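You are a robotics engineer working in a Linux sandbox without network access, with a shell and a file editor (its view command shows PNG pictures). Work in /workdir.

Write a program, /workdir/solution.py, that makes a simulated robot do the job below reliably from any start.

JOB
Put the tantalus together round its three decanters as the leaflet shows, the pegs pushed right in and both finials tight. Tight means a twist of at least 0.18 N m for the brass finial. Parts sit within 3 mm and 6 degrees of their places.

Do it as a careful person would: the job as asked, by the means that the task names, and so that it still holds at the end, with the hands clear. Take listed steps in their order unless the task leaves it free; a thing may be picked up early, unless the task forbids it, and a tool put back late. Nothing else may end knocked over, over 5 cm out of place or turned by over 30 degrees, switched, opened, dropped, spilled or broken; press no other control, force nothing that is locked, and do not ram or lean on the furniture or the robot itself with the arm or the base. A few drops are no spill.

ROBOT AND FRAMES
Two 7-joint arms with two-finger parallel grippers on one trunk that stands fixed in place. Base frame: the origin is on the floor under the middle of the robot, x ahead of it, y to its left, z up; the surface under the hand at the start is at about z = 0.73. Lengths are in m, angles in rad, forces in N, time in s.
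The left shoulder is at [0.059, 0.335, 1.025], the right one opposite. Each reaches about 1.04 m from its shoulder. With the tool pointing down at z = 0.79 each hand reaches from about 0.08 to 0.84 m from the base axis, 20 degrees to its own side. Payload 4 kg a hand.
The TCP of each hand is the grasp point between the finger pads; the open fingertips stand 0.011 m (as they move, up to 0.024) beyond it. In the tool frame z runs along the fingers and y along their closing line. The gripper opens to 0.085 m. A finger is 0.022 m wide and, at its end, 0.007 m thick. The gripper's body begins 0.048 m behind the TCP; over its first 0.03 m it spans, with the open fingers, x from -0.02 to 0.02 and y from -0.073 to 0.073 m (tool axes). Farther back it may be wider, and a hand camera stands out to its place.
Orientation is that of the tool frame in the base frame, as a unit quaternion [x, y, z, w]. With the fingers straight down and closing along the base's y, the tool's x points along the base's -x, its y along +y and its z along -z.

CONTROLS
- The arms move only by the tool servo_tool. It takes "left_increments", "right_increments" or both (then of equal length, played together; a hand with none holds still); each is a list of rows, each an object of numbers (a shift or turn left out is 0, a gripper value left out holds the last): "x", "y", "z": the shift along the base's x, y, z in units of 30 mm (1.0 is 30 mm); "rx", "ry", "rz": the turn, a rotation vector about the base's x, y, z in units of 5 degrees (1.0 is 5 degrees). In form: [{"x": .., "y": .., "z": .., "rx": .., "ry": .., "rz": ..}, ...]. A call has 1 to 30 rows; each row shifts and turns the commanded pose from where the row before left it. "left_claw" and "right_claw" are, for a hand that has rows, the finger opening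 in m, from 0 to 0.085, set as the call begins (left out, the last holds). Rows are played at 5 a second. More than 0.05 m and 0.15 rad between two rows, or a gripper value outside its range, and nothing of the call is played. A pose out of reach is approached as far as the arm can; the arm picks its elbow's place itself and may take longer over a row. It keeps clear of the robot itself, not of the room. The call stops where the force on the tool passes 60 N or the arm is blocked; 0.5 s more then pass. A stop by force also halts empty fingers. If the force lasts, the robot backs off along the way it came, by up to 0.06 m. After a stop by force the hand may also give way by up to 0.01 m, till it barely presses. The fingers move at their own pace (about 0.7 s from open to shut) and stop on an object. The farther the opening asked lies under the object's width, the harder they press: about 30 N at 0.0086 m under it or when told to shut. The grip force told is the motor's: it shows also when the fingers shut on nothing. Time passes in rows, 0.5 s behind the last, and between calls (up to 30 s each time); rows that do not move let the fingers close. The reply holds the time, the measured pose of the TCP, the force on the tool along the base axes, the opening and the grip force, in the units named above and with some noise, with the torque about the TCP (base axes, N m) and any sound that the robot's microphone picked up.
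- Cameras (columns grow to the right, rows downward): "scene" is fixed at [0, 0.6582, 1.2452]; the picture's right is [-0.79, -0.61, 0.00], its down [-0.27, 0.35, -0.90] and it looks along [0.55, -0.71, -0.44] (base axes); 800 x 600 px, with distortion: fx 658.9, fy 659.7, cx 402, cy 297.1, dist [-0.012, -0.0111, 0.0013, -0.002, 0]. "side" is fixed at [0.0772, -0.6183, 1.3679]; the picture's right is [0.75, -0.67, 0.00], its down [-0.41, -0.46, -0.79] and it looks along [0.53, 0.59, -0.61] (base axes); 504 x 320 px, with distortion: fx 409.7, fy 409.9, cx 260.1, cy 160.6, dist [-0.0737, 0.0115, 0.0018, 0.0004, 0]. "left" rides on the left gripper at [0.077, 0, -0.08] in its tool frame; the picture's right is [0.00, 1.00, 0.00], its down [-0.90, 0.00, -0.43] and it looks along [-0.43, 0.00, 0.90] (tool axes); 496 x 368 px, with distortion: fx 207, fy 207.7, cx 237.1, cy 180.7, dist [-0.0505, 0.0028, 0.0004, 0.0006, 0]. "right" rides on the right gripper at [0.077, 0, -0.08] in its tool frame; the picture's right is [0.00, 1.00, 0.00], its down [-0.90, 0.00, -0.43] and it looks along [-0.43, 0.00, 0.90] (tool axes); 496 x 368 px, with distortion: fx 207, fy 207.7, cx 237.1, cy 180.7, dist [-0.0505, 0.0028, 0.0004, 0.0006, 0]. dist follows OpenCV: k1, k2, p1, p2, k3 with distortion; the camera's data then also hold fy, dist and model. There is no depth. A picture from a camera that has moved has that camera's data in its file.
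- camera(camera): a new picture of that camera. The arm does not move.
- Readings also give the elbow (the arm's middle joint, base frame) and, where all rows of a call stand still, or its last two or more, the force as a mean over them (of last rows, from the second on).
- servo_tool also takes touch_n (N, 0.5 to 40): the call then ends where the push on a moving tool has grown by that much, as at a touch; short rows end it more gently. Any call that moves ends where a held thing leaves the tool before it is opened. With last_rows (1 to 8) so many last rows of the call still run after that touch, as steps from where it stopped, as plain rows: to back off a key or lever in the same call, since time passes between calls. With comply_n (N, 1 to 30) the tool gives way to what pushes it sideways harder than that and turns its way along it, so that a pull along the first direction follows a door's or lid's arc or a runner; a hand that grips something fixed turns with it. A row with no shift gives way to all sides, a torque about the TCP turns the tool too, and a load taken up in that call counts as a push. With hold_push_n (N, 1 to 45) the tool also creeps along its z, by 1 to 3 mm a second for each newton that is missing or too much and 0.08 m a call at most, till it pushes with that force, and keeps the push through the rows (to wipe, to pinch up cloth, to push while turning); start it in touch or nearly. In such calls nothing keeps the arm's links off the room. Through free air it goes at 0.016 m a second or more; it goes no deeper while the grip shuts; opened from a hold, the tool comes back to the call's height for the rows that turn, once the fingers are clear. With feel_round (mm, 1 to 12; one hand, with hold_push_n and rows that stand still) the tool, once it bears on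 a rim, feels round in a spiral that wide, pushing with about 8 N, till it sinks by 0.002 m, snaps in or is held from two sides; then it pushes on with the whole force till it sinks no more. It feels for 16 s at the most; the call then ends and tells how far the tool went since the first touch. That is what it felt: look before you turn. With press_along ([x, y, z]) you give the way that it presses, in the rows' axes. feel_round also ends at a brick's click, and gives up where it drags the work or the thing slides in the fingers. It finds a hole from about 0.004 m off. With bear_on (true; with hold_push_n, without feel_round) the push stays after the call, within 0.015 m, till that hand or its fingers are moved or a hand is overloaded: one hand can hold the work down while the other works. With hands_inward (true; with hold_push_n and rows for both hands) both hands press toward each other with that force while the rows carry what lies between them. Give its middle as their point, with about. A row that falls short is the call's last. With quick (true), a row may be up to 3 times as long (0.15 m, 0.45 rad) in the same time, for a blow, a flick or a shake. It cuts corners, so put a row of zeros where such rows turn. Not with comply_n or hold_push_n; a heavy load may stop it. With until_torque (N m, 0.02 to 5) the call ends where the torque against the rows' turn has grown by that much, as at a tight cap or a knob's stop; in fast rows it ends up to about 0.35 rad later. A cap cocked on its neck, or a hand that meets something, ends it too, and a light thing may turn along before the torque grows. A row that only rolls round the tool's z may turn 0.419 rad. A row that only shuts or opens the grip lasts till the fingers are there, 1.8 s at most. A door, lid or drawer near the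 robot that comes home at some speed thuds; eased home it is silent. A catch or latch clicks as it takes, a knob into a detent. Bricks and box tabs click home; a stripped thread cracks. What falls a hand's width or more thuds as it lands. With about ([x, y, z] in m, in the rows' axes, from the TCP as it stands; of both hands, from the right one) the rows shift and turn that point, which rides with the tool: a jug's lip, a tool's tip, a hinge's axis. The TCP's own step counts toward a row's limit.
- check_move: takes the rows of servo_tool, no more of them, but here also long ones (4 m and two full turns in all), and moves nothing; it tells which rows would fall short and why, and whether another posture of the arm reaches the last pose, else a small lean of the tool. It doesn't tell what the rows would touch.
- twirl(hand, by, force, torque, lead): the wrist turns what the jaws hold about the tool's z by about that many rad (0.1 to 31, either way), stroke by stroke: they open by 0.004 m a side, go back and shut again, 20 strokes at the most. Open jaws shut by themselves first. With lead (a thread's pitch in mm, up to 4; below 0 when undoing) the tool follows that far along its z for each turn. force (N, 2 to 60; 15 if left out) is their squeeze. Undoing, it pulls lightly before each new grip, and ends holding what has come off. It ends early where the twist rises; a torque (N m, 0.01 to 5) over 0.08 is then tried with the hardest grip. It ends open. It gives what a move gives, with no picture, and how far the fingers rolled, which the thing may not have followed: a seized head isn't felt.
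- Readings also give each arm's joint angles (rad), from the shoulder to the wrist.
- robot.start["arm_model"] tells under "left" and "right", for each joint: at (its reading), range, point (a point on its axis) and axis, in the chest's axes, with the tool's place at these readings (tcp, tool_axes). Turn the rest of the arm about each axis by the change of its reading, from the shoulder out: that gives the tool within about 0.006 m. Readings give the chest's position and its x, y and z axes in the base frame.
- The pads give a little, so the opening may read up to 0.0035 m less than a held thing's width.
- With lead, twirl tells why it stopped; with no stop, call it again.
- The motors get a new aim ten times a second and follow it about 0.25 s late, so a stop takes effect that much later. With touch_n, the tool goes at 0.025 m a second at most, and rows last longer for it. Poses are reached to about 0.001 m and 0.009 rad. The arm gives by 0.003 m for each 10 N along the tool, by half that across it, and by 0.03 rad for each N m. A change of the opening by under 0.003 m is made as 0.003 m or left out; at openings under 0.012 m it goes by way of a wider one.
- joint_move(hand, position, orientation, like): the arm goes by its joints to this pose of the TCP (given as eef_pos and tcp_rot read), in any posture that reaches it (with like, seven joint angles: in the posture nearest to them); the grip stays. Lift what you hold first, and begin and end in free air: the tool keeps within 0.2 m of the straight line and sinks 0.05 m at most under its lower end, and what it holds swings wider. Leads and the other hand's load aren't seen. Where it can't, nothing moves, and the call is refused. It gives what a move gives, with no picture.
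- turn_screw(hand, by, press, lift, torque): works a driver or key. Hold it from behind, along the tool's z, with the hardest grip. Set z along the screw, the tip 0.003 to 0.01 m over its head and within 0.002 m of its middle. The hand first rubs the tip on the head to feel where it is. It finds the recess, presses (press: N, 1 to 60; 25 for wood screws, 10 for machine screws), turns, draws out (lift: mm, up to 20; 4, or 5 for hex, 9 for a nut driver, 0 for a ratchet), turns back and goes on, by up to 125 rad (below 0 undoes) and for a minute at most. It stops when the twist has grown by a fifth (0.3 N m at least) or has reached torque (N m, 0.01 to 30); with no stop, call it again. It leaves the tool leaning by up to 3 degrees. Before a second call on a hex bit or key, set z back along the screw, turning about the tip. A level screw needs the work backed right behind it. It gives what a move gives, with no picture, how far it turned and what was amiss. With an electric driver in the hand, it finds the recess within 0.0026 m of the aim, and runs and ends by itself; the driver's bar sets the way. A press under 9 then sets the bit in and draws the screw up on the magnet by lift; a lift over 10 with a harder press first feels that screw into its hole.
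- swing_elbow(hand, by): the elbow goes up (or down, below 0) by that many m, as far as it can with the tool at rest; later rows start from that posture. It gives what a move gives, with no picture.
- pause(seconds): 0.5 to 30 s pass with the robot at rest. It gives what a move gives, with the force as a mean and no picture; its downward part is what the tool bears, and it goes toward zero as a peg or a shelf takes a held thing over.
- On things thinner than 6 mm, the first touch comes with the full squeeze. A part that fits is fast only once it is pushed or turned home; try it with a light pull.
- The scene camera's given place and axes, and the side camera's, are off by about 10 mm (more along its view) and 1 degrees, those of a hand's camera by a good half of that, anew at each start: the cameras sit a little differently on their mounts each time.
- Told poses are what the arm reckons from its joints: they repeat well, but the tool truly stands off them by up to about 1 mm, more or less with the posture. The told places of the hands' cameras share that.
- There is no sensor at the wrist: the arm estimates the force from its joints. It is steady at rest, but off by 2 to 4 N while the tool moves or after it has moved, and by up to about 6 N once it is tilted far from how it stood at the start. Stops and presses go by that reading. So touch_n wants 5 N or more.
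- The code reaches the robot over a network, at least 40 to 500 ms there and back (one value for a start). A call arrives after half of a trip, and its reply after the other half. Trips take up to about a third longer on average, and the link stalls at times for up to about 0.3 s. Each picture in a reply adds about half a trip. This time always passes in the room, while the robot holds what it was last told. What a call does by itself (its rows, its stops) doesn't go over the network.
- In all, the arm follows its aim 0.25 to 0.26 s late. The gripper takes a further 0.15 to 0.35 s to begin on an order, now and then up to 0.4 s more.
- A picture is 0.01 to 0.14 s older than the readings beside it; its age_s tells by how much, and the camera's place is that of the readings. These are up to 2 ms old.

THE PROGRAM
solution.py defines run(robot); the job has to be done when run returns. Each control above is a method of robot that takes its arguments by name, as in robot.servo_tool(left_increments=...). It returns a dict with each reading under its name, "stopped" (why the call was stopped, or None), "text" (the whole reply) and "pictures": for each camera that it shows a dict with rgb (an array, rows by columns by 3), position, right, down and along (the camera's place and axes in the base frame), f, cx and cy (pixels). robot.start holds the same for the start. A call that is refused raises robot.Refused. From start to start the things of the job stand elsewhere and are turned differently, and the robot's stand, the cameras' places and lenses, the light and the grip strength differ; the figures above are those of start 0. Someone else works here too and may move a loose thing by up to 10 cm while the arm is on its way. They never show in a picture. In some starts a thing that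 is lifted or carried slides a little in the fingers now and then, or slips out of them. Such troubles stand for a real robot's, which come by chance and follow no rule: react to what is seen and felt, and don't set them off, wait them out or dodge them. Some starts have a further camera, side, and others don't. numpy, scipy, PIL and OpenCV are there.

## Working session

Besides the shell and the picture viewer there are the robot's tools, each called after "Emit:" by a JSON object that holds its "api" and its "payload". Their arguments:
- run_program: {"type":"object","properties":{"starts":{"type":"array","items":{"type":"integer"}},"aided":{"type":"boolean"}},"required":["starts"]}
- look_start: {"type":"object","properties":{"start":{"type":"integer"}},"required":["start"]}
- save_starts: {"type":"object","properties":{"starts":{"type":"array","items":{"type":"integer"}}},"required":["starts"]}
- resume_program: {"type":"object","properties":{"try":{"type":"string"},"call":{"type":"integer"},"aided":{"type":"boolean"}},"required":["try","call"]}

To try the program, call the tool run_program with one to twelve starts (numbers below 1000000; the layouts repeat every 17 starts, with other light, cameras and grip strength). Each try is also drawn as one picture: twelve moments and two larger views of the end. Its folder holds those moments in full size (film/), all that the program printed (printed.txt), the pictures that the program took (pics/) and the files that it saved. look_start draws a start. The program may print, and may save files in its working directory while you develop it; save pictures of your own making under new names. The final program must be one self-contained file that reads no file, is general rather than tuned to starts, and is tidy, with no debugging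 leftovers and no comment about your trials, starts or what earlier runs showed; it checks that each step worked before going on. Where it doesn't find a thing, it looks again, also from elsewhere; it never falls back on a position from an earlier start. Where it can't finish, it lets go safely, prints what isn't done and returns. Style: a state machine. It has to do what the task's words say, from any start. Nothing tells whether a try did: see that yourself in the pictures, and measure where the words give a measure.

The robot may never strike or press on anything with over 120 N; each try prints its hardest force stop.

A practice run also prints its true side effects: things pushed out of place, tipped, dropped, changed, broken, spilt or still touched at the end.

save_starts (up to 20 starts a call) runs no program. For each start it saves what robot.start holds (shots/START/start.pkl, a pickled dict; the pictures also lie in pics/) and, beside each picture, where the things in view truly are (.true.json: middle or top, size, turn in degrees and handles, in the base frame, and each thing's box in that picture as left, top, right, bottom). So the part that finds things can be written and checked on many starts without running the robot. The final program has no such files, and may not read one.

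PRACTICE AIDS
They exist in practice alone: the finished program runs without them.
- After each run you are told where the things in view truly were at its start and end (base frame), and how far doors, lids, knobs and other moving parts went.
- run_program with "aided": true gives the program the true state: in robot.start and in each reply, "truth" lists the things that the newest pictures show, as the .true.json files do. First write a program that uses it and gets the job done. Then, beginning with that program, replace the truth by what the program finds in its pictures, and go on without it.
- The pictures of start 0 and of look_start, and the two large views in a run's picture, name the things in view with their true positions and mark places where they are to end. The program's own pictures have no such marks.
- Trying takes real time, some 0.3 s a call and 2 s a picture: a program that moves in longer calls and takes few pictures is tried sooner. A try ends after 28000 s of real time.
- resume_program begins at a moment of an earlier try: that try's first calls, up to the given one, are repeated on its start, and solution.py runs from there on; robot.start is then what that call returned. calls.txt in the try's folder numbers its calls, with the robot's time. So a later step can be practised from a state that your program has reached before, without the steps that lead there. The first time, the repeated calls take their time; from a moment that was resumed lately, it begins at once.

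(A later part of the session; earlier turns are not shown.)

```bash
cd /workdir; ls; wc -l src/*.py; cat src/g_skills.py
```

```text
backup
dev
pics
runs
shots
solution.py
src
start0
view
   347 src/a_geometry.py
   254 src/b_vision.py
   291 src/c_search.py
   171 src/d_paths.py
   245 src/e_plans.py
   200 src/f_robot.py
   380 src/g_skills.py
   346 src/h_job.py
  2234 total


# ---------------------------------------------------------------- skills

HIGH_VIEWS = ((0.45, 0.15, 10), (0.62, 0.22, 20), (0.5, 0.38, 90),
              (0.55, 0.05, 90), (0.5, 0.18, 180), (0.52, 0.17, 260))
USUAL_JOINTS = [0.0, 0.2, 0.0, 1.5, 0.0, 1.4, 1.8]
STILL, HELD, SLID = (0.01,) * 6, (0.6, 0.3, 0.6, 0.3, 0.5, 0.3), (5, 0.4, 5, 0.5, 6, 0.5)
SEATED, AMISS = (1.2, 1.2, 1.5, 0.7, 0.7, 1.5), (3, 3, 8, 3, 3, 3)
NUDGES = [np.sqrt(0.9 * k) * np.array([np.cos(2.4 * k), np.sin(2.4 * k)]) for k in range(14)]


def tool_at(hand, x, y, z, heading):
    """The pose of a tool that points down, with y and the heading counted outward."""
    return to_poses(np.array([x, OUTWARD[hand] * y, z, 0, 0, OUTWARD[hand] * heading * DEG]))


class Worker(Rig):
    """What the robot can do with the things on the table: look, take, put down and fit."""

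    def __init__(self, robot):
        super().__init__(robot)
        self.world, self.lights, self.keep_free = World(), {}, []

    # ---- getting about

    def obstacles(self, arm, *left_out):
        return self.world.around(arm.load, *left_out) + [Part("hand", HAND, pose=self.other(arm).pose)]

    def inland(self):
        """The bounds within which parts are carried: well over the table."""
        return self.world.top + [[0.08], [-0.08]]

    def try_travel(self, arm, tool, claw=None):
        """Go to a tool pose by a clear path; tells whether there is one."""
        if arm.swivel > 0.5 and not arm.tangled:
            self.call("swing_elbow", hand=arm.hand, by=0.3)
        path = find_path(arm.hand, arm.state, to_states(arm.hand, tool), arm.spheres(claw),
                         self.obstacles(arm), self.inland() if arm.load else None)
        if path is None or not self.can_follow(arm, path):
            return False
        self.follow(arm, path, claw)
        return True

    def travel(self, arm, tool, claw=None):
        if not self.try_travel(arm, tool, claw):
            raise Setback(f"there is no clear path for the {arm.hand} hand")

    def park(self, arm):
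        """Take an arm out of the other's way; one that is tangled gets its usual posture back."""
        parked, high = tool_at(arm.hand, 0.43, 0.47, 1.05, 80), tool_at(arm.hand, 0.44, 0.33, 1.11, 80)
        if not arm.tangled and (stride(between(arm.pose, parked)) < 20 * MM or self.try_travel(arm, parked)):
            return
        for _ in range(6):
            if arm.pose[2, 3] > 1.09 or any(self.try_travel(arm, tool_at(arm.hand, 0.42, 0.3, 1.1, heading))
                                            for heading in (180, 100, 260, 40, 320)):
                self.call("joint_move", hand=arm.hand, position=high[:3, 3].tolist(), like=USUAL_JOINTS,
                          orientation=Rotation.from_matrix(high[:3, :3]).as_quat().tolist())
                break
            self.creep(arm, shift(LIFT) @ backed(arm.pose, 10 * MM), "free air")
        self.travel(arm, parked)

    def get_ready(self, arm):
        """Leave the table to one arm."""
        self.park(self.other(arm))
        if arm.tangled:
            self.park(arm)

    def approach(self, tools, opening, left_out=(), hands=HANDS, costs=0, hover=HOVER):
        """Hover before the handiest of some tool poses; gives the arm and the pose, or Nones."""
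        options = []
        for arm in (self.arms[hand] for hand in hands):
            total = costs + 0.4 * stride(to_states(arm.hand, tools) - arm.state) + effort(
                arm.hand, tools, [-hover * tools[:, :3, 2]], hand_spheres(opening), self.world.around(*left_out))
            options += [(total[k], arm, tools[k]) for k in np.flatnonzero(np.isfinite(total))]
        for _, arm, tool in sorted(options, key=lambda option: option[0])[:8]:
            self.get_ready(arm)
            if self.try_travel(arm, backed(tool, hover), opening):
                return arm, tool
        return None, None

    def withdraw(self, arm):
        """Leave the things by the way that the hand came."""
        self.slide(arm, arm.way_back)
        arm.way_back = None

    # ---- looking

    def see(self, arm):
        view = self.look(arm)
        view.sort_colours(self.lights[arm.hand])
        return view

    def look_over(self, arm, attempt):
        """Pictures of the table from high up; each further attempt looks from elsewhere."""
        self.get_ready(arm)
        views, other_way = [], np.sin(2.0 * attempt) * np.array([-0.05, 0.08, 25])
        for x, y, heading in HIGH_VIEWS + other_way:
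            if any(self.try_travel(arm, tool_at(arm.hand, x, y, z, heading), OPEN) for z in (1.02, 1.07)):
                views.append(self.look(arm))
        if not views:
            raise Setback(f"the {arm.hand} hand gets nowhere to look")
        if arm.hand not in self.lights:
            self.lights[arm.hand] = table_light(views)
        for view in views:
            view.sort_colours(self.lights[arm.hand])
        return views

    def look_round(self, point, distance, hands=HANDS):
        """Pictures of a point from four sides, with the tool a distance from it or more."""
        views = []
        for side in range(4):
            heading, lean, across, farther = grid(90 * side + np.array([-30, 0, 30]), (0, -25, 25),
                                                  (0, -25, 25), (0, 0.05, 0.11)).T
            states = np.c_[np.tile(point, (len(lean), 1)), np.c_[across, lean, heading] * DEG]
            tools = to_poses(states) @ shift(np.outer(distance + farther, -Z))
            costs = 10 * farther + (abs(across) + abs(lean + 10)) / 80
            clear = gaps(hand_spheres(OPEN), tools, self.world.around()) > 0.9 * BERTH
            arm, _ = self.approach(tools[clear], OPEN, (), hands, costs[clear], 0)
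            if arm:
                views.append(self.see(arm))
        return views

    def spot(self, part, views, within=np.inf):
        """Note where a part, or the plinth, lies now; that should be near where it was."""
        pose, quality = self.world.follow_up(part, views)
        if quality < FOUND or stride(between(part.pose, pose)) > within:
            part.sure = False
            raise Setback(f"the {part.name} is not where it was")
        self.world.put(part, pose)

    def track(self, arm, view):
        """Note how the load sits in the fingers now."""
        near = STILL if arm.load.colour in ORDER else HELD
        pose, quality = self.world.follow_up(arm.load, [view], doubt(near, arm.pose), doubt(SLID, arm.pose))
        if quality > FOUND:
            arm.load.pose, arm.grip = pose, inv(pose) @ arm.pose

    def locate(self, slot, views):
        """Note where the plinth and what bears a slot stand; gives the slot's place."""
        world, plinth = self.world, self.world.plinth
        for host in slot.hosts:
            world.find_upright(host.part, host.part.shape.like(plinth.pose @ host.pose, host.part.pose), views)
        near = [] if slot.hosts else world.best_views(plinth, plinth.pose, views)
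        if near and slot.parts[0].shape is DECANTER:
            pose, quality = world.refit(plinth, plinth.pose, near, 3, STANDING)
            return slot.place(pose if quality > 0.6 else plinth.pose)
        if near:
            self.spot(plinth, near)
        return slot.place(plinth.pose)

    def measure(self, slot, views):
        """How far a part stands out of its slot, by the views; endless if it is awry or gone."""
        part, home = slot.part, self.locate(slot, views)
        home = part.shape.like(home, part.pose)
        part.pose = home @ shift(Z * np.sign(slot.depth) * slot.out)
        pose, quality = self.world.follow_up(part, views, doubt(SEATED, home), doubt(AMISS, home))
        middle = shift(part.shape.middle)
        off = between(UPRIGHT, inv(home @ middle) @ pose @ middle)
        if quality < FOUND or norm(off[:2]) > 4 * MM + 0.05 * abs(off[2]) or norm(off[3:]) > 7 * DEG:
            return np.inf
        part.pose, slot.out = shift(home[:3, :3] @ off[:3]) @ home, off[2] * np.sign(slot.depth)
        return slot.out

    def inspect(self, slot, arm):
        """Look how a part sits in its slot; gives how far it stands out."""
        part, out = slot.part, self.measure(slot, [self.see(arm)])
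        if np.isinf(out):
            part.sure, part.slot = False, None
            raise Setback(f"the {part.name} is not in its place")
        return out

    # ---- taking and leaving

    def take(self, arm, part, leg):
        """Grip a part as a leg says, wherever the camera then shows it to be, and lift it."""
        hold = inv(part.pose) @ leg.take
        self.travel(arm, backed(leg.take), leg.width + SLACK)
        for _ in range(3):
            view = self.see(arm)
            self.spot(part, [view], 20 * MM)
            error = stride(between(arm.pose, backed(part.pose @ hold)))
            self.settle(arm, backed(part.pose @ hold))
            if error < 4 * MM:
                break
        arm.way_back = arm.pose
        self.creep(arm, part.pose @ hold, part.name)
        pose, quality = self.world.follow_up(part, [view, self.see(arm)])
        if quality > FOUND and stride(between(arm.pose, pose @ hold)) < 6 * MM:
            part.pose = pose
        self.settle(arm, part.pose @ hold)
        self.set_claw(arm, 0)
        if abs(arm.width - leg.width) > 4 * MM:
            self.set_claw(arm, leg.width + SLACK)
            part.sure = False
            raise Setback(f"the fingers did not get the {part.name}")
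        left_over = between(UPRIGHT, inv(part.pose @ hold) @ arm.pose) * (1, 0, 1, 0, 1, 0)
        arm.load, arm.grip, arm.way_back = part, hold @ moved(UPRIGHT, left_over), shift(LIFT) @ arm.pose
        self.withdraw(arm)

    def let_go(self, arm):
        """Open the fingers and draw them back."""
        arm.load, arm.way_back = None, backed(arm.pose)
        self.set_claw(arm, arm.width + 0.7 * SLACK)
        self.withdraw(arm)

    def put_down(self, arm, pose):
        """Set the load down on the table, from where it hangs over its place."""
        part = arm.load
        self.track(arm, self.see(arm))
        tool = part.shape.like(pose, part.pose) @ arm.grip
        arm.way_back = shift(LIFT) @ tool
        self.settle(arm, arm.way_back)
        self.lower(arm, tool)
        self.let_go(arm)
        part.pose = at_rest(part.shape, part.pose)
        self.spot(part, [self.see(arm)], 20 * MM)

    def put_anywhere(self, arm):
        """Set the load down at the handiest free place."""
        part, spheres, options = arm.load, hand_spheres(arm.width + SLACK), []
        for pose, cost, _ in stops(self.world, part, self.keep_free):
            poses = pose @ part.shape.spins
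            drops = (-headroom(spheres, poses @ arm.grip)).clip(0, 0.02)
            poses = shift(np.outer(drops, Z)) @ poses
            tools = shift(2 * MM * Z) @ poses @ arm.grip
            costs = (cost + 100 * drops + 0.6 * stride(to_states(arm.hand, tools) - arm.state)
                     + effort(arm.hand, tools, [LIFT], spheres, self.obstacles(arm)))
            options += [(costs[k], poses[k]) for k in np.argsort(costs)[:2] if np.isfinite(costs[k])]
        for _, pose in sorted(options, key=lambda option: option[0])[:12]:
            if self.try_travel(arm, shift(LIFT) @ pose @ arm.grip):
                return self.put_down(arm, pose)
        raise Setback(f"there is no place to put the {part.name} down")

    def can_carry(self, arm, part, leg, way):
        """Whether there are clear paths, within the arm's reach, for all of a leg."""
        take, leave = (to_states(arm.hand, tool) for tool in (leg.take, leg.leave))
        hover, lifted, before = (state + np.r_[by, 0, 0, 0] for state, by in (
            (take, -HOVER * leg.take[:3, 2]), (take, LIFT), (leave, way)))
        laden = np.vstack([hand_spheres(leg.width), part.shape.spheres(inv(part.pose) @ leg.take)])
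        there = find_path(arm.hand, arm.state, hover, arm.spheres(leg.width + SLACK), self.obstacles(arm))
        if there is None:
            return False
        onward = find_path(arm.hand, lifted, before, laden, self.obstacles(arm, part), self.inland())
        return onward is not None and self.can_follow(arm, np.array([*there, take, *onward, leave]))

    def bring(self, part, goal=None, waiting=()):
        """Do the next move toward a goal, or set a part aside.

        Gives the arm if it now holds the part before the goal. waiting lists the parts for
        which this one is being taken out of the way.
        """
        world, states = self.world, [arm.state for arm in self.arms.values()]
        for leg in itertools.islice(plan(world, part, goal, world.around(part), self.keep_free, states), 30):
            arm, way = self.arms[leg.hand], goal.way if leg.stop is None else LIFT
            self.get_ready(arm)
            part.tried[leg.hand, leg.hold] += 1
            if self.can_carry(arm, part, leg, way):
                pose = leg.leave @ inv(leg.take) @ part.pose
                self.take(arm, part, leg)
                self.travel(arm, shift(way) @ pose @ arm.grip)
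                return arm if leg.stop is None else self.put_down(arm, pose)
        fixed = world.around(part, *(other for other in world.loose() if other not in waiting))
        for leg in itertools.islice(plan(world, part, goal, fixed, self.keep_free, states), 10):
            tools = np.array([leg.take, backed(leg.take), leg.leave, backed(leg.leave)])
            if len(waiting) < 3 and self.clear_away(hand_spheres(leg.width + SLACK), tools, (*waiting, part)):
                return None
        part.snags, part.sure = part.snags + 1, False
        raise Setback(f"the hands don't get at the {part.name}")

    def clear_away(self, spheres, tools, waiting=()):
        """Move the loose part that is most in the way of spheres; tells whether there is one."""
        near = {part: gaps(spheres, tools, [part]).min() for part in self.world.loose() if part not in waiting}
        part = min(near, key=near.get, default=None)
        if part is None or near[part] > 8 * MM:
            return False
        self.bring(part, None, waiting)
        return True

    # ---- fitting

    def line_up(self, arm, slot, views):
        """Hold the load squarely before its slot; gives the tool's pose for the load at home."""
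        for _ in range(4):
            views.append(self.see(arm))
            self.track(arm, views[-1])
            home = self.locate(slot, views)
            tool = arm.load.shape.like(home, arm.load.pose) @ arm.grip
            before = shift(slot.way_out(home)) @ tool
            error = stride(between(arm.pose, before))
            if min(headroom(arm.spheres(), before), gaps(hand_spheres(arm.width), before, self.obstacles(arm))) < 0:
                raise Setback(f"the {arm.load.name} sits awry in the fingers")
            if error > 12 * MM:
                self.travel(arm, before)
                views.clear()
            self.settle(arm, before)
            if error < 1.5 * MM:
                break
        arm.way_back = arm.pose
        return tool

    def look_along(self, arm):
        """Pictures from either side of the hand's place, along the load, and back to that place."""
        start, views = arm.pose, []
        along = arm.load.pose[:3, 0] * np.sign(arm.load.pose[:3, 0] @ start[:3, 0])
        for by in (-0.07, 0.1):
            if self.try_travel(arm, shift(along * by + (-0.045, 0, 0.02)) @ start):
                views.append(self.see(arm))
        self.travel(arm, start)
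        return views

    def insert(self, arm, slot):
        """Lower the load into its slot until it bears, trying again where it meets the rim."""
        part, plinth = arm.load, self.world.plinth
        views = self.look_along(arm) if len(slot.hosts) == 2 else []
        for nudge in NUDGES:
            tool = shift(plinth.pose[:3, :2] @ nudge * slot.play) @ self.line_up(arm, slot, views)
            self.settle(arm, shift(Z * (slot.depth + 8 * MM)) @ tool)
            self.lower(arm, shift(Z * slot.short) @ tool)
            if part.shape is STOPPER:
                self.push(arm, -Z, arm.pose[2, 3] - tool[2, 3] + 7 * MM, 20)
            self.track(arm, self.see(arm))
            slot.out = part.pose[2, 3] - slot.place(plinth.pose)[2, 3]
            if slot.out < -5 * MM:
                break
            if slot.out < slot.within:
                part.slot, arm.way_back = slot, None
                return
            self.slide(arm, shift(Z * (slot.depth + slot.lead - slot.out)) @ arm.pose)
            del views[2 * (len(slot.hosts) == 2):]
        plinth.sure = False
        raise Setback(f"the {part.name} does not go in")

    def feed(self, arm, stay, slot):
        """Push the peg in the fingers most of the way into its hole, against the other hand."""
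        for nudge in NUDGES:
            tool = self.line_up(arm, slot, [])
            home = slot.place(self.world.plinth.pose)
            ahead = home[:3, 2]
            self.settle(arm, shift(slot.way_out(home) + home[:3, :2] @ nudge * slot.play) @ tool)
            gone, _ = self.push(arm, ahead, 12 * MM - slot.lead, 14, stay)
            if gone > 6 * MM - slot.lead:
                arm.load.slot, arm.load, arm.way_back = slot, None, None
                gone += self.push(arm, ahead, slot.short - slot.depth - slot.lead - gone, 21, stay)[0]
                slot.out = -slot.depth - slot.lead - gone
                slot.part.pose = home @ shift(-Z * slot.out)
                return self.let_go(arm)
            self.withdraw(arm)
        raise Setback("the peg does not go in")

    def back_up(self, stay, tools):
        """Set a shut hand against the back of the plinth, in one of some tool poses."""
        back = self.world.plinth.pose[:3, 1]
        for tool in tools[:10]:
            behind = shift(10 * MM * back) @ tool
            if self.try_travel(stay, backed(behind), 0):
                stay.way_back = backed(behind)
                self.creep(stay, behind, "back of the plinth")
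                return self.creep(stay, shift(-1.5 * MM * back) @ tool, "back of the plinth")
        raise Setback("the other hand does not get behind the plinth")

    def drive_home(self, arm, stay, slot):
        """Push a peg that sticks out with the shut fingertips; tells whether it is then home."""
        out = self.inspect(slot, arm)
        for limit in (22, 36):
            home = slot.place(self.world.plinth.pose)
            tool = shift(-home[:3, 2] * (out + 5 * MM)) @ home @ PUSHER
            arm.way_back = backed(tool)
            self.slide(arm, arm.way_back, claw=0)
            self.creep(arm, tool, "peg")
            self.settle(arm, tool)
            gone, stalled = self.push(arm, home[:3, 2], out + 12 * MM, limit, stay)
            self.slide(arm, shift(-5 * MM * home[:3, 2]) @ arm.pose)
            self.withdraw(arm)
            self.set_claw(arm, 40 * MM)
            slot.out = max(0, out + 5 * MM - gone)
            out = self.inspect(slot, arm)
            if stalled and out < 1.5 * MM:
                return True
        return False
```

```bash
cd /workdir; cat src/f_robot.py src/h_job.py
```

```text
# ---------------------------------------------------------------- the robot

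ROW_UNITS = np.repeat((30 * MM, 5 * DEG), 3)
OPEN, GIVE_ALONG = 85 * MM, 0.25 * MM


def to_rows(poses):
    steps = (between(a, b) / ROW_UNITS for a, b in zip(poses, poses[1:]))
    return [dict(zip(("x", "y", "z", "rx", "ry", "rz"), map(float, step))) for step in steps]


def straight(start, goal, count):
    """Evenly spaced poses along the straight way to a goal."""
    motion = between(start, goal)
    return [moved(start, motion * (k + 1) / count) for k in range(count)]


def backed(tool, by=HOVER):
    """A tool pose drawn back along the fingers."""
    return tool @ shift(-Z * by)


class Arm:
    """One arm: its last readings, its camera and the part that it holds.

    grip is the tool's pose in the frame of the load. While the hand is in among things,
    way_back holds the free pose that it came from. A folded wrist is bent the other way round,
    and swivel is the turn of the upper arm, which is 0 with the elbow at its highest.
    """

    def __init__(self, hand, start):
        self.hand = hand
        self.load = self.grip = self.way_back = None
        self.read(start)
        self.mount = np.eye(4)
        self.camera_in_tool = inv(self.pose) @ camera_pose(start["pictures"][hand])

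    def read(self, reply):
        self.pose = shift(reply[self.hand + "_eef_pos"])
        self.pose[:3, :3] = Rotation.from_quat(reply[self.hand + "_tcp_rot"]).as_matrix()
        joints = reply[self.hand + "_joint angles"]
        self.twist, self.folded = np.pi - OUTWARD[self.hand] * joints[6], joints[5] < 0
        self.swivel, self.width = abs(joints[2]), reply[self.hand + "_width"]
        self.force = np.array(reply.get(self.hand + "_mean force", reply[self.hand + "_force"]))
        if self.load:
            self.load.pose = self.pose @ inv(self.grip)

    @property
    def state(self):
        return to_states(self.hand, self.pose, None if self.folded else self.twist)

    @property
    def tangled(self):
        return self.folded or self.swivel > 1.6

    def spheres(self, opening=None):
        """What moves with the tool: the hand, also at a new opening, and its load."""
        spheres = [hand_spheres(width) for width in (self.width, opening) if width is not None]
        if self.load:
            spheres.append(self.load.shape.spheres(self.grip))
        return np.vstack(spheres)


class Rig:
    """Both arms, moved along lists of tool poses."""

    def __init__(self, robot):
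        self.robot = robot
        self.arms = {hand: Arm(hand, robot.start) for hand in HANDS}

    def other(self, arm):
        return self.arms[HANDS[1 - HANDS.index(arm.hand)]]

    def call(self, control, **arguments):
        """Use a control and take its readings in; gives the reply."""
        try:
            reply = getattr(self.robot, control)(**arguments)
        except self.robot.Refused as refusal:
            raise Setback(f"{control} was refused: {refusal}") from refusal
        for arm in self.arms.values():
            arm.read(reply)
        for arm in self.arms.values():
            if arm.load and ("left the tool" in (reply["stopped"] or "") or arm.width < 4 * MM):
                lost, arm.load = arm.load, None
                lost.sure = False
                raise Setback(f"the {lost.name} slipped out of the fingers")
        return reply

    def play(self, paths, claw=None, still=2, **options):
        """Move arms through equally long lists of poses; tells whether a touch ended the move."""
        rows = {arm: to_rows([arm.pose, *poses]) + [{"x": 0.0}] * still for arm, poses in paths.items()}
        for first in range(0, max(map(len, rows.values())), 30):
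            for arm in rows:
                options[arm.hand + "_increments"] = rows[arm][first:first + 30]
                if claw is not None:
                    options[arm.hand + "_claw"] = float(np.clip(claw, 0, OPEN))
            stopped = self.call("servo_tool", **options)["stopped"]
            if stopped and "as much as was asked" in stopped:
                return True
            if stopped:
                raise (Blocked if "blocked" in stopped else Setback)(stopped)
        return False

    def slide(self, arm, goal, step=15 * MM, **options):
        """Go straight to a tool pose; tells whether a touch ended the move."""
        motion = between(arm.pose, goal)
        count = int(max(norm(motion[:3]) / step, norm(motion[3:]) / min(0.12, 6 * step))) + 1
        return self.play({arm: straight(arm.pose, goal, count)}, **options)

    def settle(self, arm, goal):
        """Go to a near tool pose in free air, correcting for what the joints fall short by."""
        for _ in range(4):
            error = stride(between(arm.pose, goal) * (1, 1, 1, 0.4, 0.4, 0.4))
            if error < 0.6 * MM or self.slide(arm, goal, 5 * MM, touch_n=12):
                break

    def creep(self, arm, goal, what):
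        """Go straight and slowly to a tool pose where nothing should be met."""
        if self.slide(arm, goal, 5 * MM, touch_n=10):
            raise Setback(f"the {arm.hand} hand met something on its way to the {what}")

    def lower(self, arm, goal):
        """Go down toward a tool pose, and a little beyond, until the load bears; then ease off."""
        free = arm.force[2]
        if not self.slide(arm, goal, 4 * MM, touch_n=7):
            self.slide(arm, shift(-6 * MM * Z) @ goal, 2 * MM, touch_n=7)
        self.play({arm: []}, still=3)
        if arm.force[2] - free > 5:
            self.slide(arm, shift(Z * GIVE_ALONG * (arm.force[2] - free - 3)) @ arm.pose)

    def push(self, arm, ahead, distance, limit, stay=None):
        """Push step by step, by a distance or up to a force, and ease off again.

        The hand that is to stay backs the work and keeps its place. Gives how far the push
        went, and whether the force ended it.
        """
        starts = {each: each.pose for each in (arm, stay) if each}
        free, step = arm.force, (6 if stay else 2.5) * MM

        def gone():
            moves = [between(start, each.pose)[:3] @ ahead for each, start in starts.items()]
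            return moves[0] - sum(moves[1:])

        def force():
            return (free - arm.force) @ ahead

        def advance(by):
            goals = {**starts, arm: shift(ahead * (gone() + by)) @ starts[arm]}
            self.play({each: straight(each.pose, goal, 3) for each, goal in goals.items()}, still=3)

        try:
            for _ in range(45):
                if gone() > distance - MM or force() > limit:
                    break
                advance(min(step, distance - gone() + 1.5 * MM))
            result = gone(), force() > limit
        except Blocked:
            result = gone(), True
        for _ in range(15):
            if force() > 4:
                advance(-step * min(1, force() / 8))
        return result

    def set_claw(self, arm, opening):
        self.play({arm: []}, claw=opening, still=5)

    def can_follow(self, arm, path):
        """Whether the robot itself finds that the arm gets along a path of states."""
        lengths = stride(np.diff(path, axis=0)) + 1e-6
        counts = 1 + ((30 - len(lengths)) * lengths / lengths.sum()).astype(int)
        states = [np.linspace(a, b, n + 1)[1:] for a, b, n in zip(path, path[1:], counts)]
        rows = to_rows([arm.pose, *to_poses(np.vstack(states))])
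        try:
            reply = self.robot.check_move(**{arm.hand + "_increments": rows})
        except self.robot.Refused:
            return False
        return not any("would fall short" in key for key in reply)

    def follow(self, arm, path, claw=None):
        """Travel along a path of states, easing into each corner."""
        step = (30 if arm.load else 42) * MM
        poses = []
        for a, b in zip(path, path[1:]):
            count = int(max(norm(b[:3] - a[:3]) / step, norm(b[3:] - a[3:]) / 0.135)) + 1
            shares = np.r_[0.5:count, count, count] / count
            poses += list(to_poses(a + np.outer(shares, b - a)))
        self.play({arm: poses}, claw=claw, still=1)
        if stride(between(arm.pose, poses[-1])) > 6 * MM:
            self.slide(arm, poses[-1])
        if stride(between(arm.pose, poses[-1])) > 6 * MM:
            raise Setback(f"the {arm.hand} arm fell short of its goal")

    def look(self, arm):
        picture = self.robot.camera(camera=arm.hand)["pictures"][arm.hand]
        arm.pose = camera_pose(picture) @ inv(arm.camera_in_tool)
        if arm.load:
            arm.load.pose = arm.pose @ inv(arm.grip)
        return View(picture, arm.mount, arm.pose, arm.width, arm.load)


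# ---------------------------------------------------------------- the job

TWIST, THREAD_PITCH = 0.25, 1.0
MOST_SETBACKS, MOST_ROUNDS = 10, 40


class Job(Worker):
    """The state machine: each state does one piece of work and names the state that follows."""

    def __init__(self, robot):
        super().__init__(robot)
        self.steps, self.plinth_placed = leaflet(self.world), False
        self.rounds, self.setbacks = Counter(), Counter()

    def run(self):
        state = "survey"
        while state != "end":
            self.rounds[state] += 1
            try:
                state = getattr(self, state)()
            except Setback as setback:
                print(f"{state}: {setback}")
                self.setbacks[state] += 1
                state = "recover" if self.setbacks[state] <= MOST_SETBACKS else "give_up"
            if self.rounds[state] > MOST_ROUNDS:
                state = "give_up"

    # ---- states

    def survey(self):
        """Look over the table, first from high up and then closer, and find what is not known."""
        world, first = self.world, self.rounds["survey"] == 1
        views = [view for arm in self.arms.values() for view in self.look_over(arm, self.rounds["survey"] - 1)]
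        volume = Volume(views)
        world.note_table(*volume.table_top())
        mounts = [arm.mount for arm in self.arms.values()] if world.plinth.pose is None else []
        self.find_plinth(views, volume, mounts)
        self.verify(views)
        lost = [part for part in world.parts if not part.sure]
        world.search([part for part in lost if part.shape in (LEAFLET, BAR, POST, DECANTER)], views, volume)
        if first or any(not part.sure for part in lost):
            for hand in HANDS[::-1]:
                views += self.look_round(world.plinth.centre - 0.04 * X, 0.13, [hand])
            world.put(world.plinth, world.refit(world.plinth, world.plinth.pose, views, 6, mounts=mounts)[0])
            self.verify(views)
            world.search([part for part in world.parts if not part.sure], views, Volume(views))
        for part in lost:
            if part.sure and part in world.pieces and not (first and self.lies_as_usual(part)):
                world.reorient(part, self.look_round(part.centre, 0.08) or views)
        world.table |= cv2.dilate(footprints(world.around(*world.fixtures)), np.ones((11, 11)))
        if missing := [part.name for part in world.pieces if not part.sure]:
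            raise Setback("not found: " + ", ".join(missing))
        return "make_room" if all(part.sure for part in world.fixtures) or self.rounds["survey"] > 2 else "survey"

    def seek(self):
        """Look for a lost part round the place where it was last."""
        world = self.world
        for part in [part for part in world.pieces if not part.sure][:1]:
            views = self.look_round(np.r_[part.centre[:2], TABLE], 0.24 if part.shape is POST else 0.18)
            self.verify(views)
            world.search([part], views, Volume(views), norm(FLOOR[..., :2] - part.centre[:2], axis=-1) < 0.2)
            if part.sure:
                world.reorient(part, self.look_round(part.centre, 0.08) or views)
            return "seek" if part.sure else "survey"
        return "make_room"

    def make_room(self):
        """Take the bar from behind the plinth, where the work will shut it off."""
        world = self.world
        if not self.open_slots("pegs"):
            self.keep_free = []
            return "posts"
        self.keep_free = [Part("room to work", WORK_ROOM, pose=work_pose(world, self.steps))]
        if gaps(BAR.spheres(), world.bar.pose, self.keep_free) > 0:
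            return "posts"
        self.bring(world.bar)
        return "make_room"

    def posts(self):
        return "posts" if self.stand_in_place("posts") else "pegs" if self.plinth_placed else "move_plinth"

    def move_plinth(self):
        """Slide the plinth to where nothing fixed is before the peg holes."""
        world, plinth = self.world, self.world.plinth
        goal = work_pose(world, self.steps) if self.open_slots("pegs") else plinth.pose
        self.plinth_placed = stride(between(plinth.pose, goal)) < MM
        if self.plinth_placed:
            return "pegs"
        self.keep_free[0].pose = goal
        if self.clear_away(PLINTH.spheres(), np.array([plinth.pose, *straight(plinth.pose, goal, 6)])[1:]):
            return "move_plinth"
        arm, tool = self.approach(plinth.pose @ WEB_GRIPS, WEB + SLACK, [plinth])
        if not arm:
            raise Setback("the hands don't get at the plinth")
        hold, arm.way_back = inv(plinth.pose) @ tool, arm.pose
        self.spot(plinth, [self.see(arm)], 10 * MM)
        self.settle(arm, backed(plinth.pose @ hold))
        self.creep(arm, plinth.pose @ hold, "plinth")
        self.set_claw(arm, 0)
        try:
            self.slide(arm, goal @ hold, 4 * MM, touch_n=15)
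        finally:
            world.put(plinth, at_rest(PLINTH, arm.pose @ inv(hold)))
        self.let_go(arm)
        self.spot(plinth, [self.see(arm)])
        return "move_plinth"

    def pegs(self):
        """Push a peg right in, with the other hand behind the plinth."""
        world, plinth = self.world, self.world.plinth
        for slot in self.open_slots("pegs")[:1]:
            options = teams(slot, plinth.pose, world.around(plinth, slot.part))
            if not options:
                return self.clear_lane(slot)
            pushers = {pusher for _, pusher, _ in options}
            if slot.part:
                arm, _ = self.approach((slot.part.pose @ PUSHER)[None], 40 * MM, [slot.part], pushers)
                if not arm:
                    raise Setback("the hands don't get at the peg")
            else:
                arm = self.fetch(slot, pushers)
            if arm:
                self.locate(slot, [self.see(arm)])
                stay, options = self.other(arm), teams(slot, plinth.pose, world.around(plinth, slot.part, arm.load))
                self.back_up(stay, [tool for _, pusher, tool in options if pusher == arm.hand])
                if arm.load:
                    self.feed(arm, stay, slot)
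                slot.done = self.drive_home(arm, stay, slot)
                self.slide(stay, shift(10 * MM * plinth.pose[:3, 1]) @ stay.pose)
                self.withdraw(stay)
                if not slot.done:
                    raise Setback("the peg is not right in")
            return "pegs"
        self.keep_free = []
        return "decanters"

    def decanters(self):
        return "decanters" if self.stand_in_place("decanters") else "stoppers"

    def stoppers(self):
        """Push a stopper into its decanter: in the fingers and then, if need be, with their tips."""
        for slot in self.open_slots("stoppers")[:1]:
            if slot.part:
                self.press_on_top(slot)
            elif arm := self.fetch(slot):
                self.insert(arm, slot)
                self.let_go(arm)
                self.inspect(slot, arm)
            return "stoppers"
        return "bar"

    def bar(self):
        return "bar" if self.stand_in_place("bar") else "finials"

    def finials(self):
        """Start a finial on its stud, or twirl one that is started until it is tight."""
        for slot in self.open_slots("finials")[:1]:
            if slot.part:
                self.tighten(slot)
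            elif arm := self.fetch(slot):
                self.insert(arm, slot)
                arm.load, arm.way_back = None, backed(arm.pose)
                self.call("twirl", hand=arm.hand, by=4.0, torque=TWIST, lead=THREAD_PITCH)
                self.withdraw(arm)
            return "finials"
        return "check"

    def check(self):
        """Look the whole over; what stands out of its place gets another push or turn."""
        world = self.world
        views = self.look_round(world.plinth.centre + 0.1 * Z, 0.2)
        for step in ("pegs", "finials") if self.rounds["check"] == 1 else ():
            for slot in self.steps[step]:
                near = world.best_views(slot.part, slot.part.pose, views)
                slot.done = len(near) < 2 or not (2.5 if step == "pegs" else 5) * MM < self.measure(slot, near) < np.inf
        return "make_room" if any(map(self.open_slots, self.steps)) else "finish"

    def recover(self):
        """Get both hands free and empty, so that the work can go on from what is there."""
        arms = sorted(self.arms.values(), key=lambda arm: arm.load is not None)
        for arm in arms:
            if arm.load and arm.load.slot:
                arm.load, arm.way_back = None, backed(arm.pose)
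            if not arm.load and 4 * MM < arm.width:
                self.set_claw(arm, arm.width + 6 * MM)
        inside = {arm: straight(arm.pose, arm.way_back, 12) for arm in arms if arm.way_back is not None}
        for arm in inside:
            arm.way_back = None
        if inside:
            self.play(inside)
        for arm in arms:
            if arm.load:
                self.put_anywhere(arm)
            self.park(arm)
        known = self.world.plinth.sure and all(part.pose is not None for part in self.world.pieces)
        return "seek" if known else "survey"

    def give_up(self):
        """Let go safely, as far as that can be done, and tell what is left."""
        try:
            self.recover()
        except Setback as setback:
            print(f"giving up: {setback}")
            for arm in self.arms.values():
                self.set_down_here(arm)
        left = [f"{len(slots)} of the {step}" for step in self.steps if (slots := self.open_slots(step))]
        print("Not done: " + ", ".join(left) if left else "All parts are in, but could not be checked.")
        return "end"

    def finish(self):
        for arm in self.arms.values():
            self.park(arm)
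        print("The tantalus is together.")
        return "end"

    # ---- pieces of work

    def open_slots(self, step):
        """The slots of a step that are still to do: the begun ones, then those with the nearest parts."""
        def farness(slot):
            return min((part.centre[0] for part in slot.parts if part.sure), default=0) - bool(slot.part)

        return sorted((slot for slot in self.steps[step] if not slot.done), key=farness)

    def find_plinth(self, views, volume, mounts):
        """Find the plinth; the first time, that also shows how the cameras sit on the hands."""
        world, plinth = self.world, self.world.plinth
        poses = volume.candidates(plinth, PLINTH.rests[0], FLOOR.reshape(-1, 3), 1)
        for pose in ([] if mounts else [plinth.pose]) + poses:
            pose, quality = world.refit(plinth, PLINTH.like(pose, turn(-Z * np.pi / 2)), views, 12, mounts=mounts)
            if quality > 0.55:
                return world.put(plinth, pose)
        for mount in mounts:
            mount[:] = UPRIGHT
        raise Setback("the plinth is not found")

    def verify(self, views):
        """Bring the places of the loose parts up to date; those that are gone become unsure."""
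        for part in self.world.loose():
            near = self.world.best_views(part, part.pose, views)
            if len(near) > 1:
                part.pose, quality = self.world.refit(part, part.pose, near, 6)
                part.sure = quality > FOUND

    @staticmethod
    def lies_as_usual(part):
        usual = IN_GROOVE if part.shape is PEG else part.shape.rests[0]
        return abs(part.pose[2, 2] - usual[2, 2]) < 0.1 and abs(part.pose[2, 3] - TABLE - usual[2, 3]) < 4 * MM

    def fetch(self, slot, hands=HANDS):
        """Do the next move toward filling a slot; gives the arm if it holds the part before it."""
        home = slot.place(self.world.plinth.pose)
        part = min((part for part in slot.parts if not part.slot),
                   key=lambda part: (part.snags, norm(part.centre - home[:3, 3])))
        part.dropped_in = [] if part.shape is PEG else [shift(Z * slot.short) @ home]
        stop_short = home[:3, 2] * min(slot.short, 0)
        return self.bring(part, Goal(shift(stop_short) @ home, slot.way_out(home) - stop_short, hands))

    def stand_in_place(self, step):
        """Work on the next part of a step that only has to be set in; tells whether there is one."""
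        for slot in self.open_slots(step)[:1]:
            if arm := self.fetch(slot):
                self.insert(arm, slot)
                part, slot.out = arm.load, 0
                self.let_go(arm)
                slot.done = self.inspect(slot, arm) < 4 * MM
                if not slot.done:
                    part.slot = None
                    raise Setback(f"the {part.name} does not sit right")
                part.pose[2, 3] -= slot.out
            return True
        return False

    def clear_lane(self, slot):
        """Move a loose part that keeps the hands from a peg hole, or else the plinth."""
        world, pose = self.world, self.world.plinth.pose
        options = teams(slot, pose, world.around(world.plinth, slot.part, *world.loose()))
        if not options:
            return "move_plinth"
        home, backstop = pose @ slot.pose, shift(10 * MM * pose[:3, 1]) @ options[0][2]
        lane = shift(np.outer((0, 0.5, 1), slot.way_out(home))) @ home @ PUSHER
        if not (self.clear_away(ROUND_A_PEG, lane) or self.clear_away(
                SHUT, np.array([options[0][2], backstop, backed(backstop, HOVER / 2), backed(backstop)]))):
            raise Setback("the way to the peg hole can't be cleared")
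        return "pegs"

    def press_on_top(self, slot):
        """Press a stopper down with the shut fingertips, until these feel it to be home."""
        part, home = slot.part, slot.place(self.world.plinth.pose)
        top = apply(home, Z * (STOPPER.high[2] + tip_reach(0)))[0]
        arm, tool = self.approach(shift(top + Z * (slot.out + 6 * MM)) @ STOPPER.spins @ DOWN, 0, [part])
        if not arm:
            raise Setback(f"the hands don't get at the {part.name}")
        arm.way_back = arm.pose
        self.slide(arm, tool, 5 * MM, touch_n=7)
        for limit in (22, 34, 48):
            _, stalled = self.push(arm, -Z, arm.pose[2, 3] - top[2] + 6 * MM, limit)
            slot.out = arm.pose[2, 3] - top[2]
            if slot.out < 1.5 * MM:
                break
        self.withdraw(arm)
        if not stalled:
            part.sure, part.slot = False, None
            raise Setback(f"the {part.name} is not in its place")
        part.pose, slot.done = shift(Z * slot.out) @ home, slot.out < 3 * MM
        if not slot.done:
            raise Setback(f"the {part.name} does not go right down")

    def tighten(self, slot):
        """Grip a finial afresh over its stud and twirl it until the twist is reached."""
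        part, grip = slot.part, min(HOLDS[FINIAL], key=lambda hold: hold.cost)
        arm, tool = self.approach(shift(part.pose[:3, 3]) @ FINIAL.spins @ grip.pose, grip.width + SLACK, [part])
        if not arm:
            raise Setback("the hands don't get at the finial")
        if self.inspect(slot, arm) > slot.depth - 2 * MM:
            part.slot = None
            raise Setback("the finial is not on its stud")
        tool[:3, 3] = part.pose[:3, 3] + grip.pose[:3, 3]
        arm.way_back = backed(tool)
        self.settle(arm, arm.way_back)
        self.creep(arm, tool, part.name)
        self.settle(arm, tool)
        for _ in range(5):
            stopped = self.call("twirl", hand=arm.hand, by=12.0, torque=TWIST, lead=THREAD_PITCH)["stopped"]
            if stopped:
                break
        slot.out = max(0, slot.out + arm.pose[2, 3] - tool[2, 3])
        self.let_go(arm)
        slot.done = self.inspect(slot, arm) < 5 * MM and "torque asked" in (stopped or "")
        if not slot.done:
            raise Setback("the finial is not tight")

    def set_down_here(self, arm):
        """As a last resort, lower the load onto whatever is under it and leave it there."""
        try:
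            if arm.load:
                self.lower(arm, shift(Z * -headroom(arm.spheres(), arm.pose)) @ arm.pose)
                self.let_go(arm)
        except Setback as setback:
            print(f"giving up: {setback}")


def run(robot):
    Job(robot).run()
```

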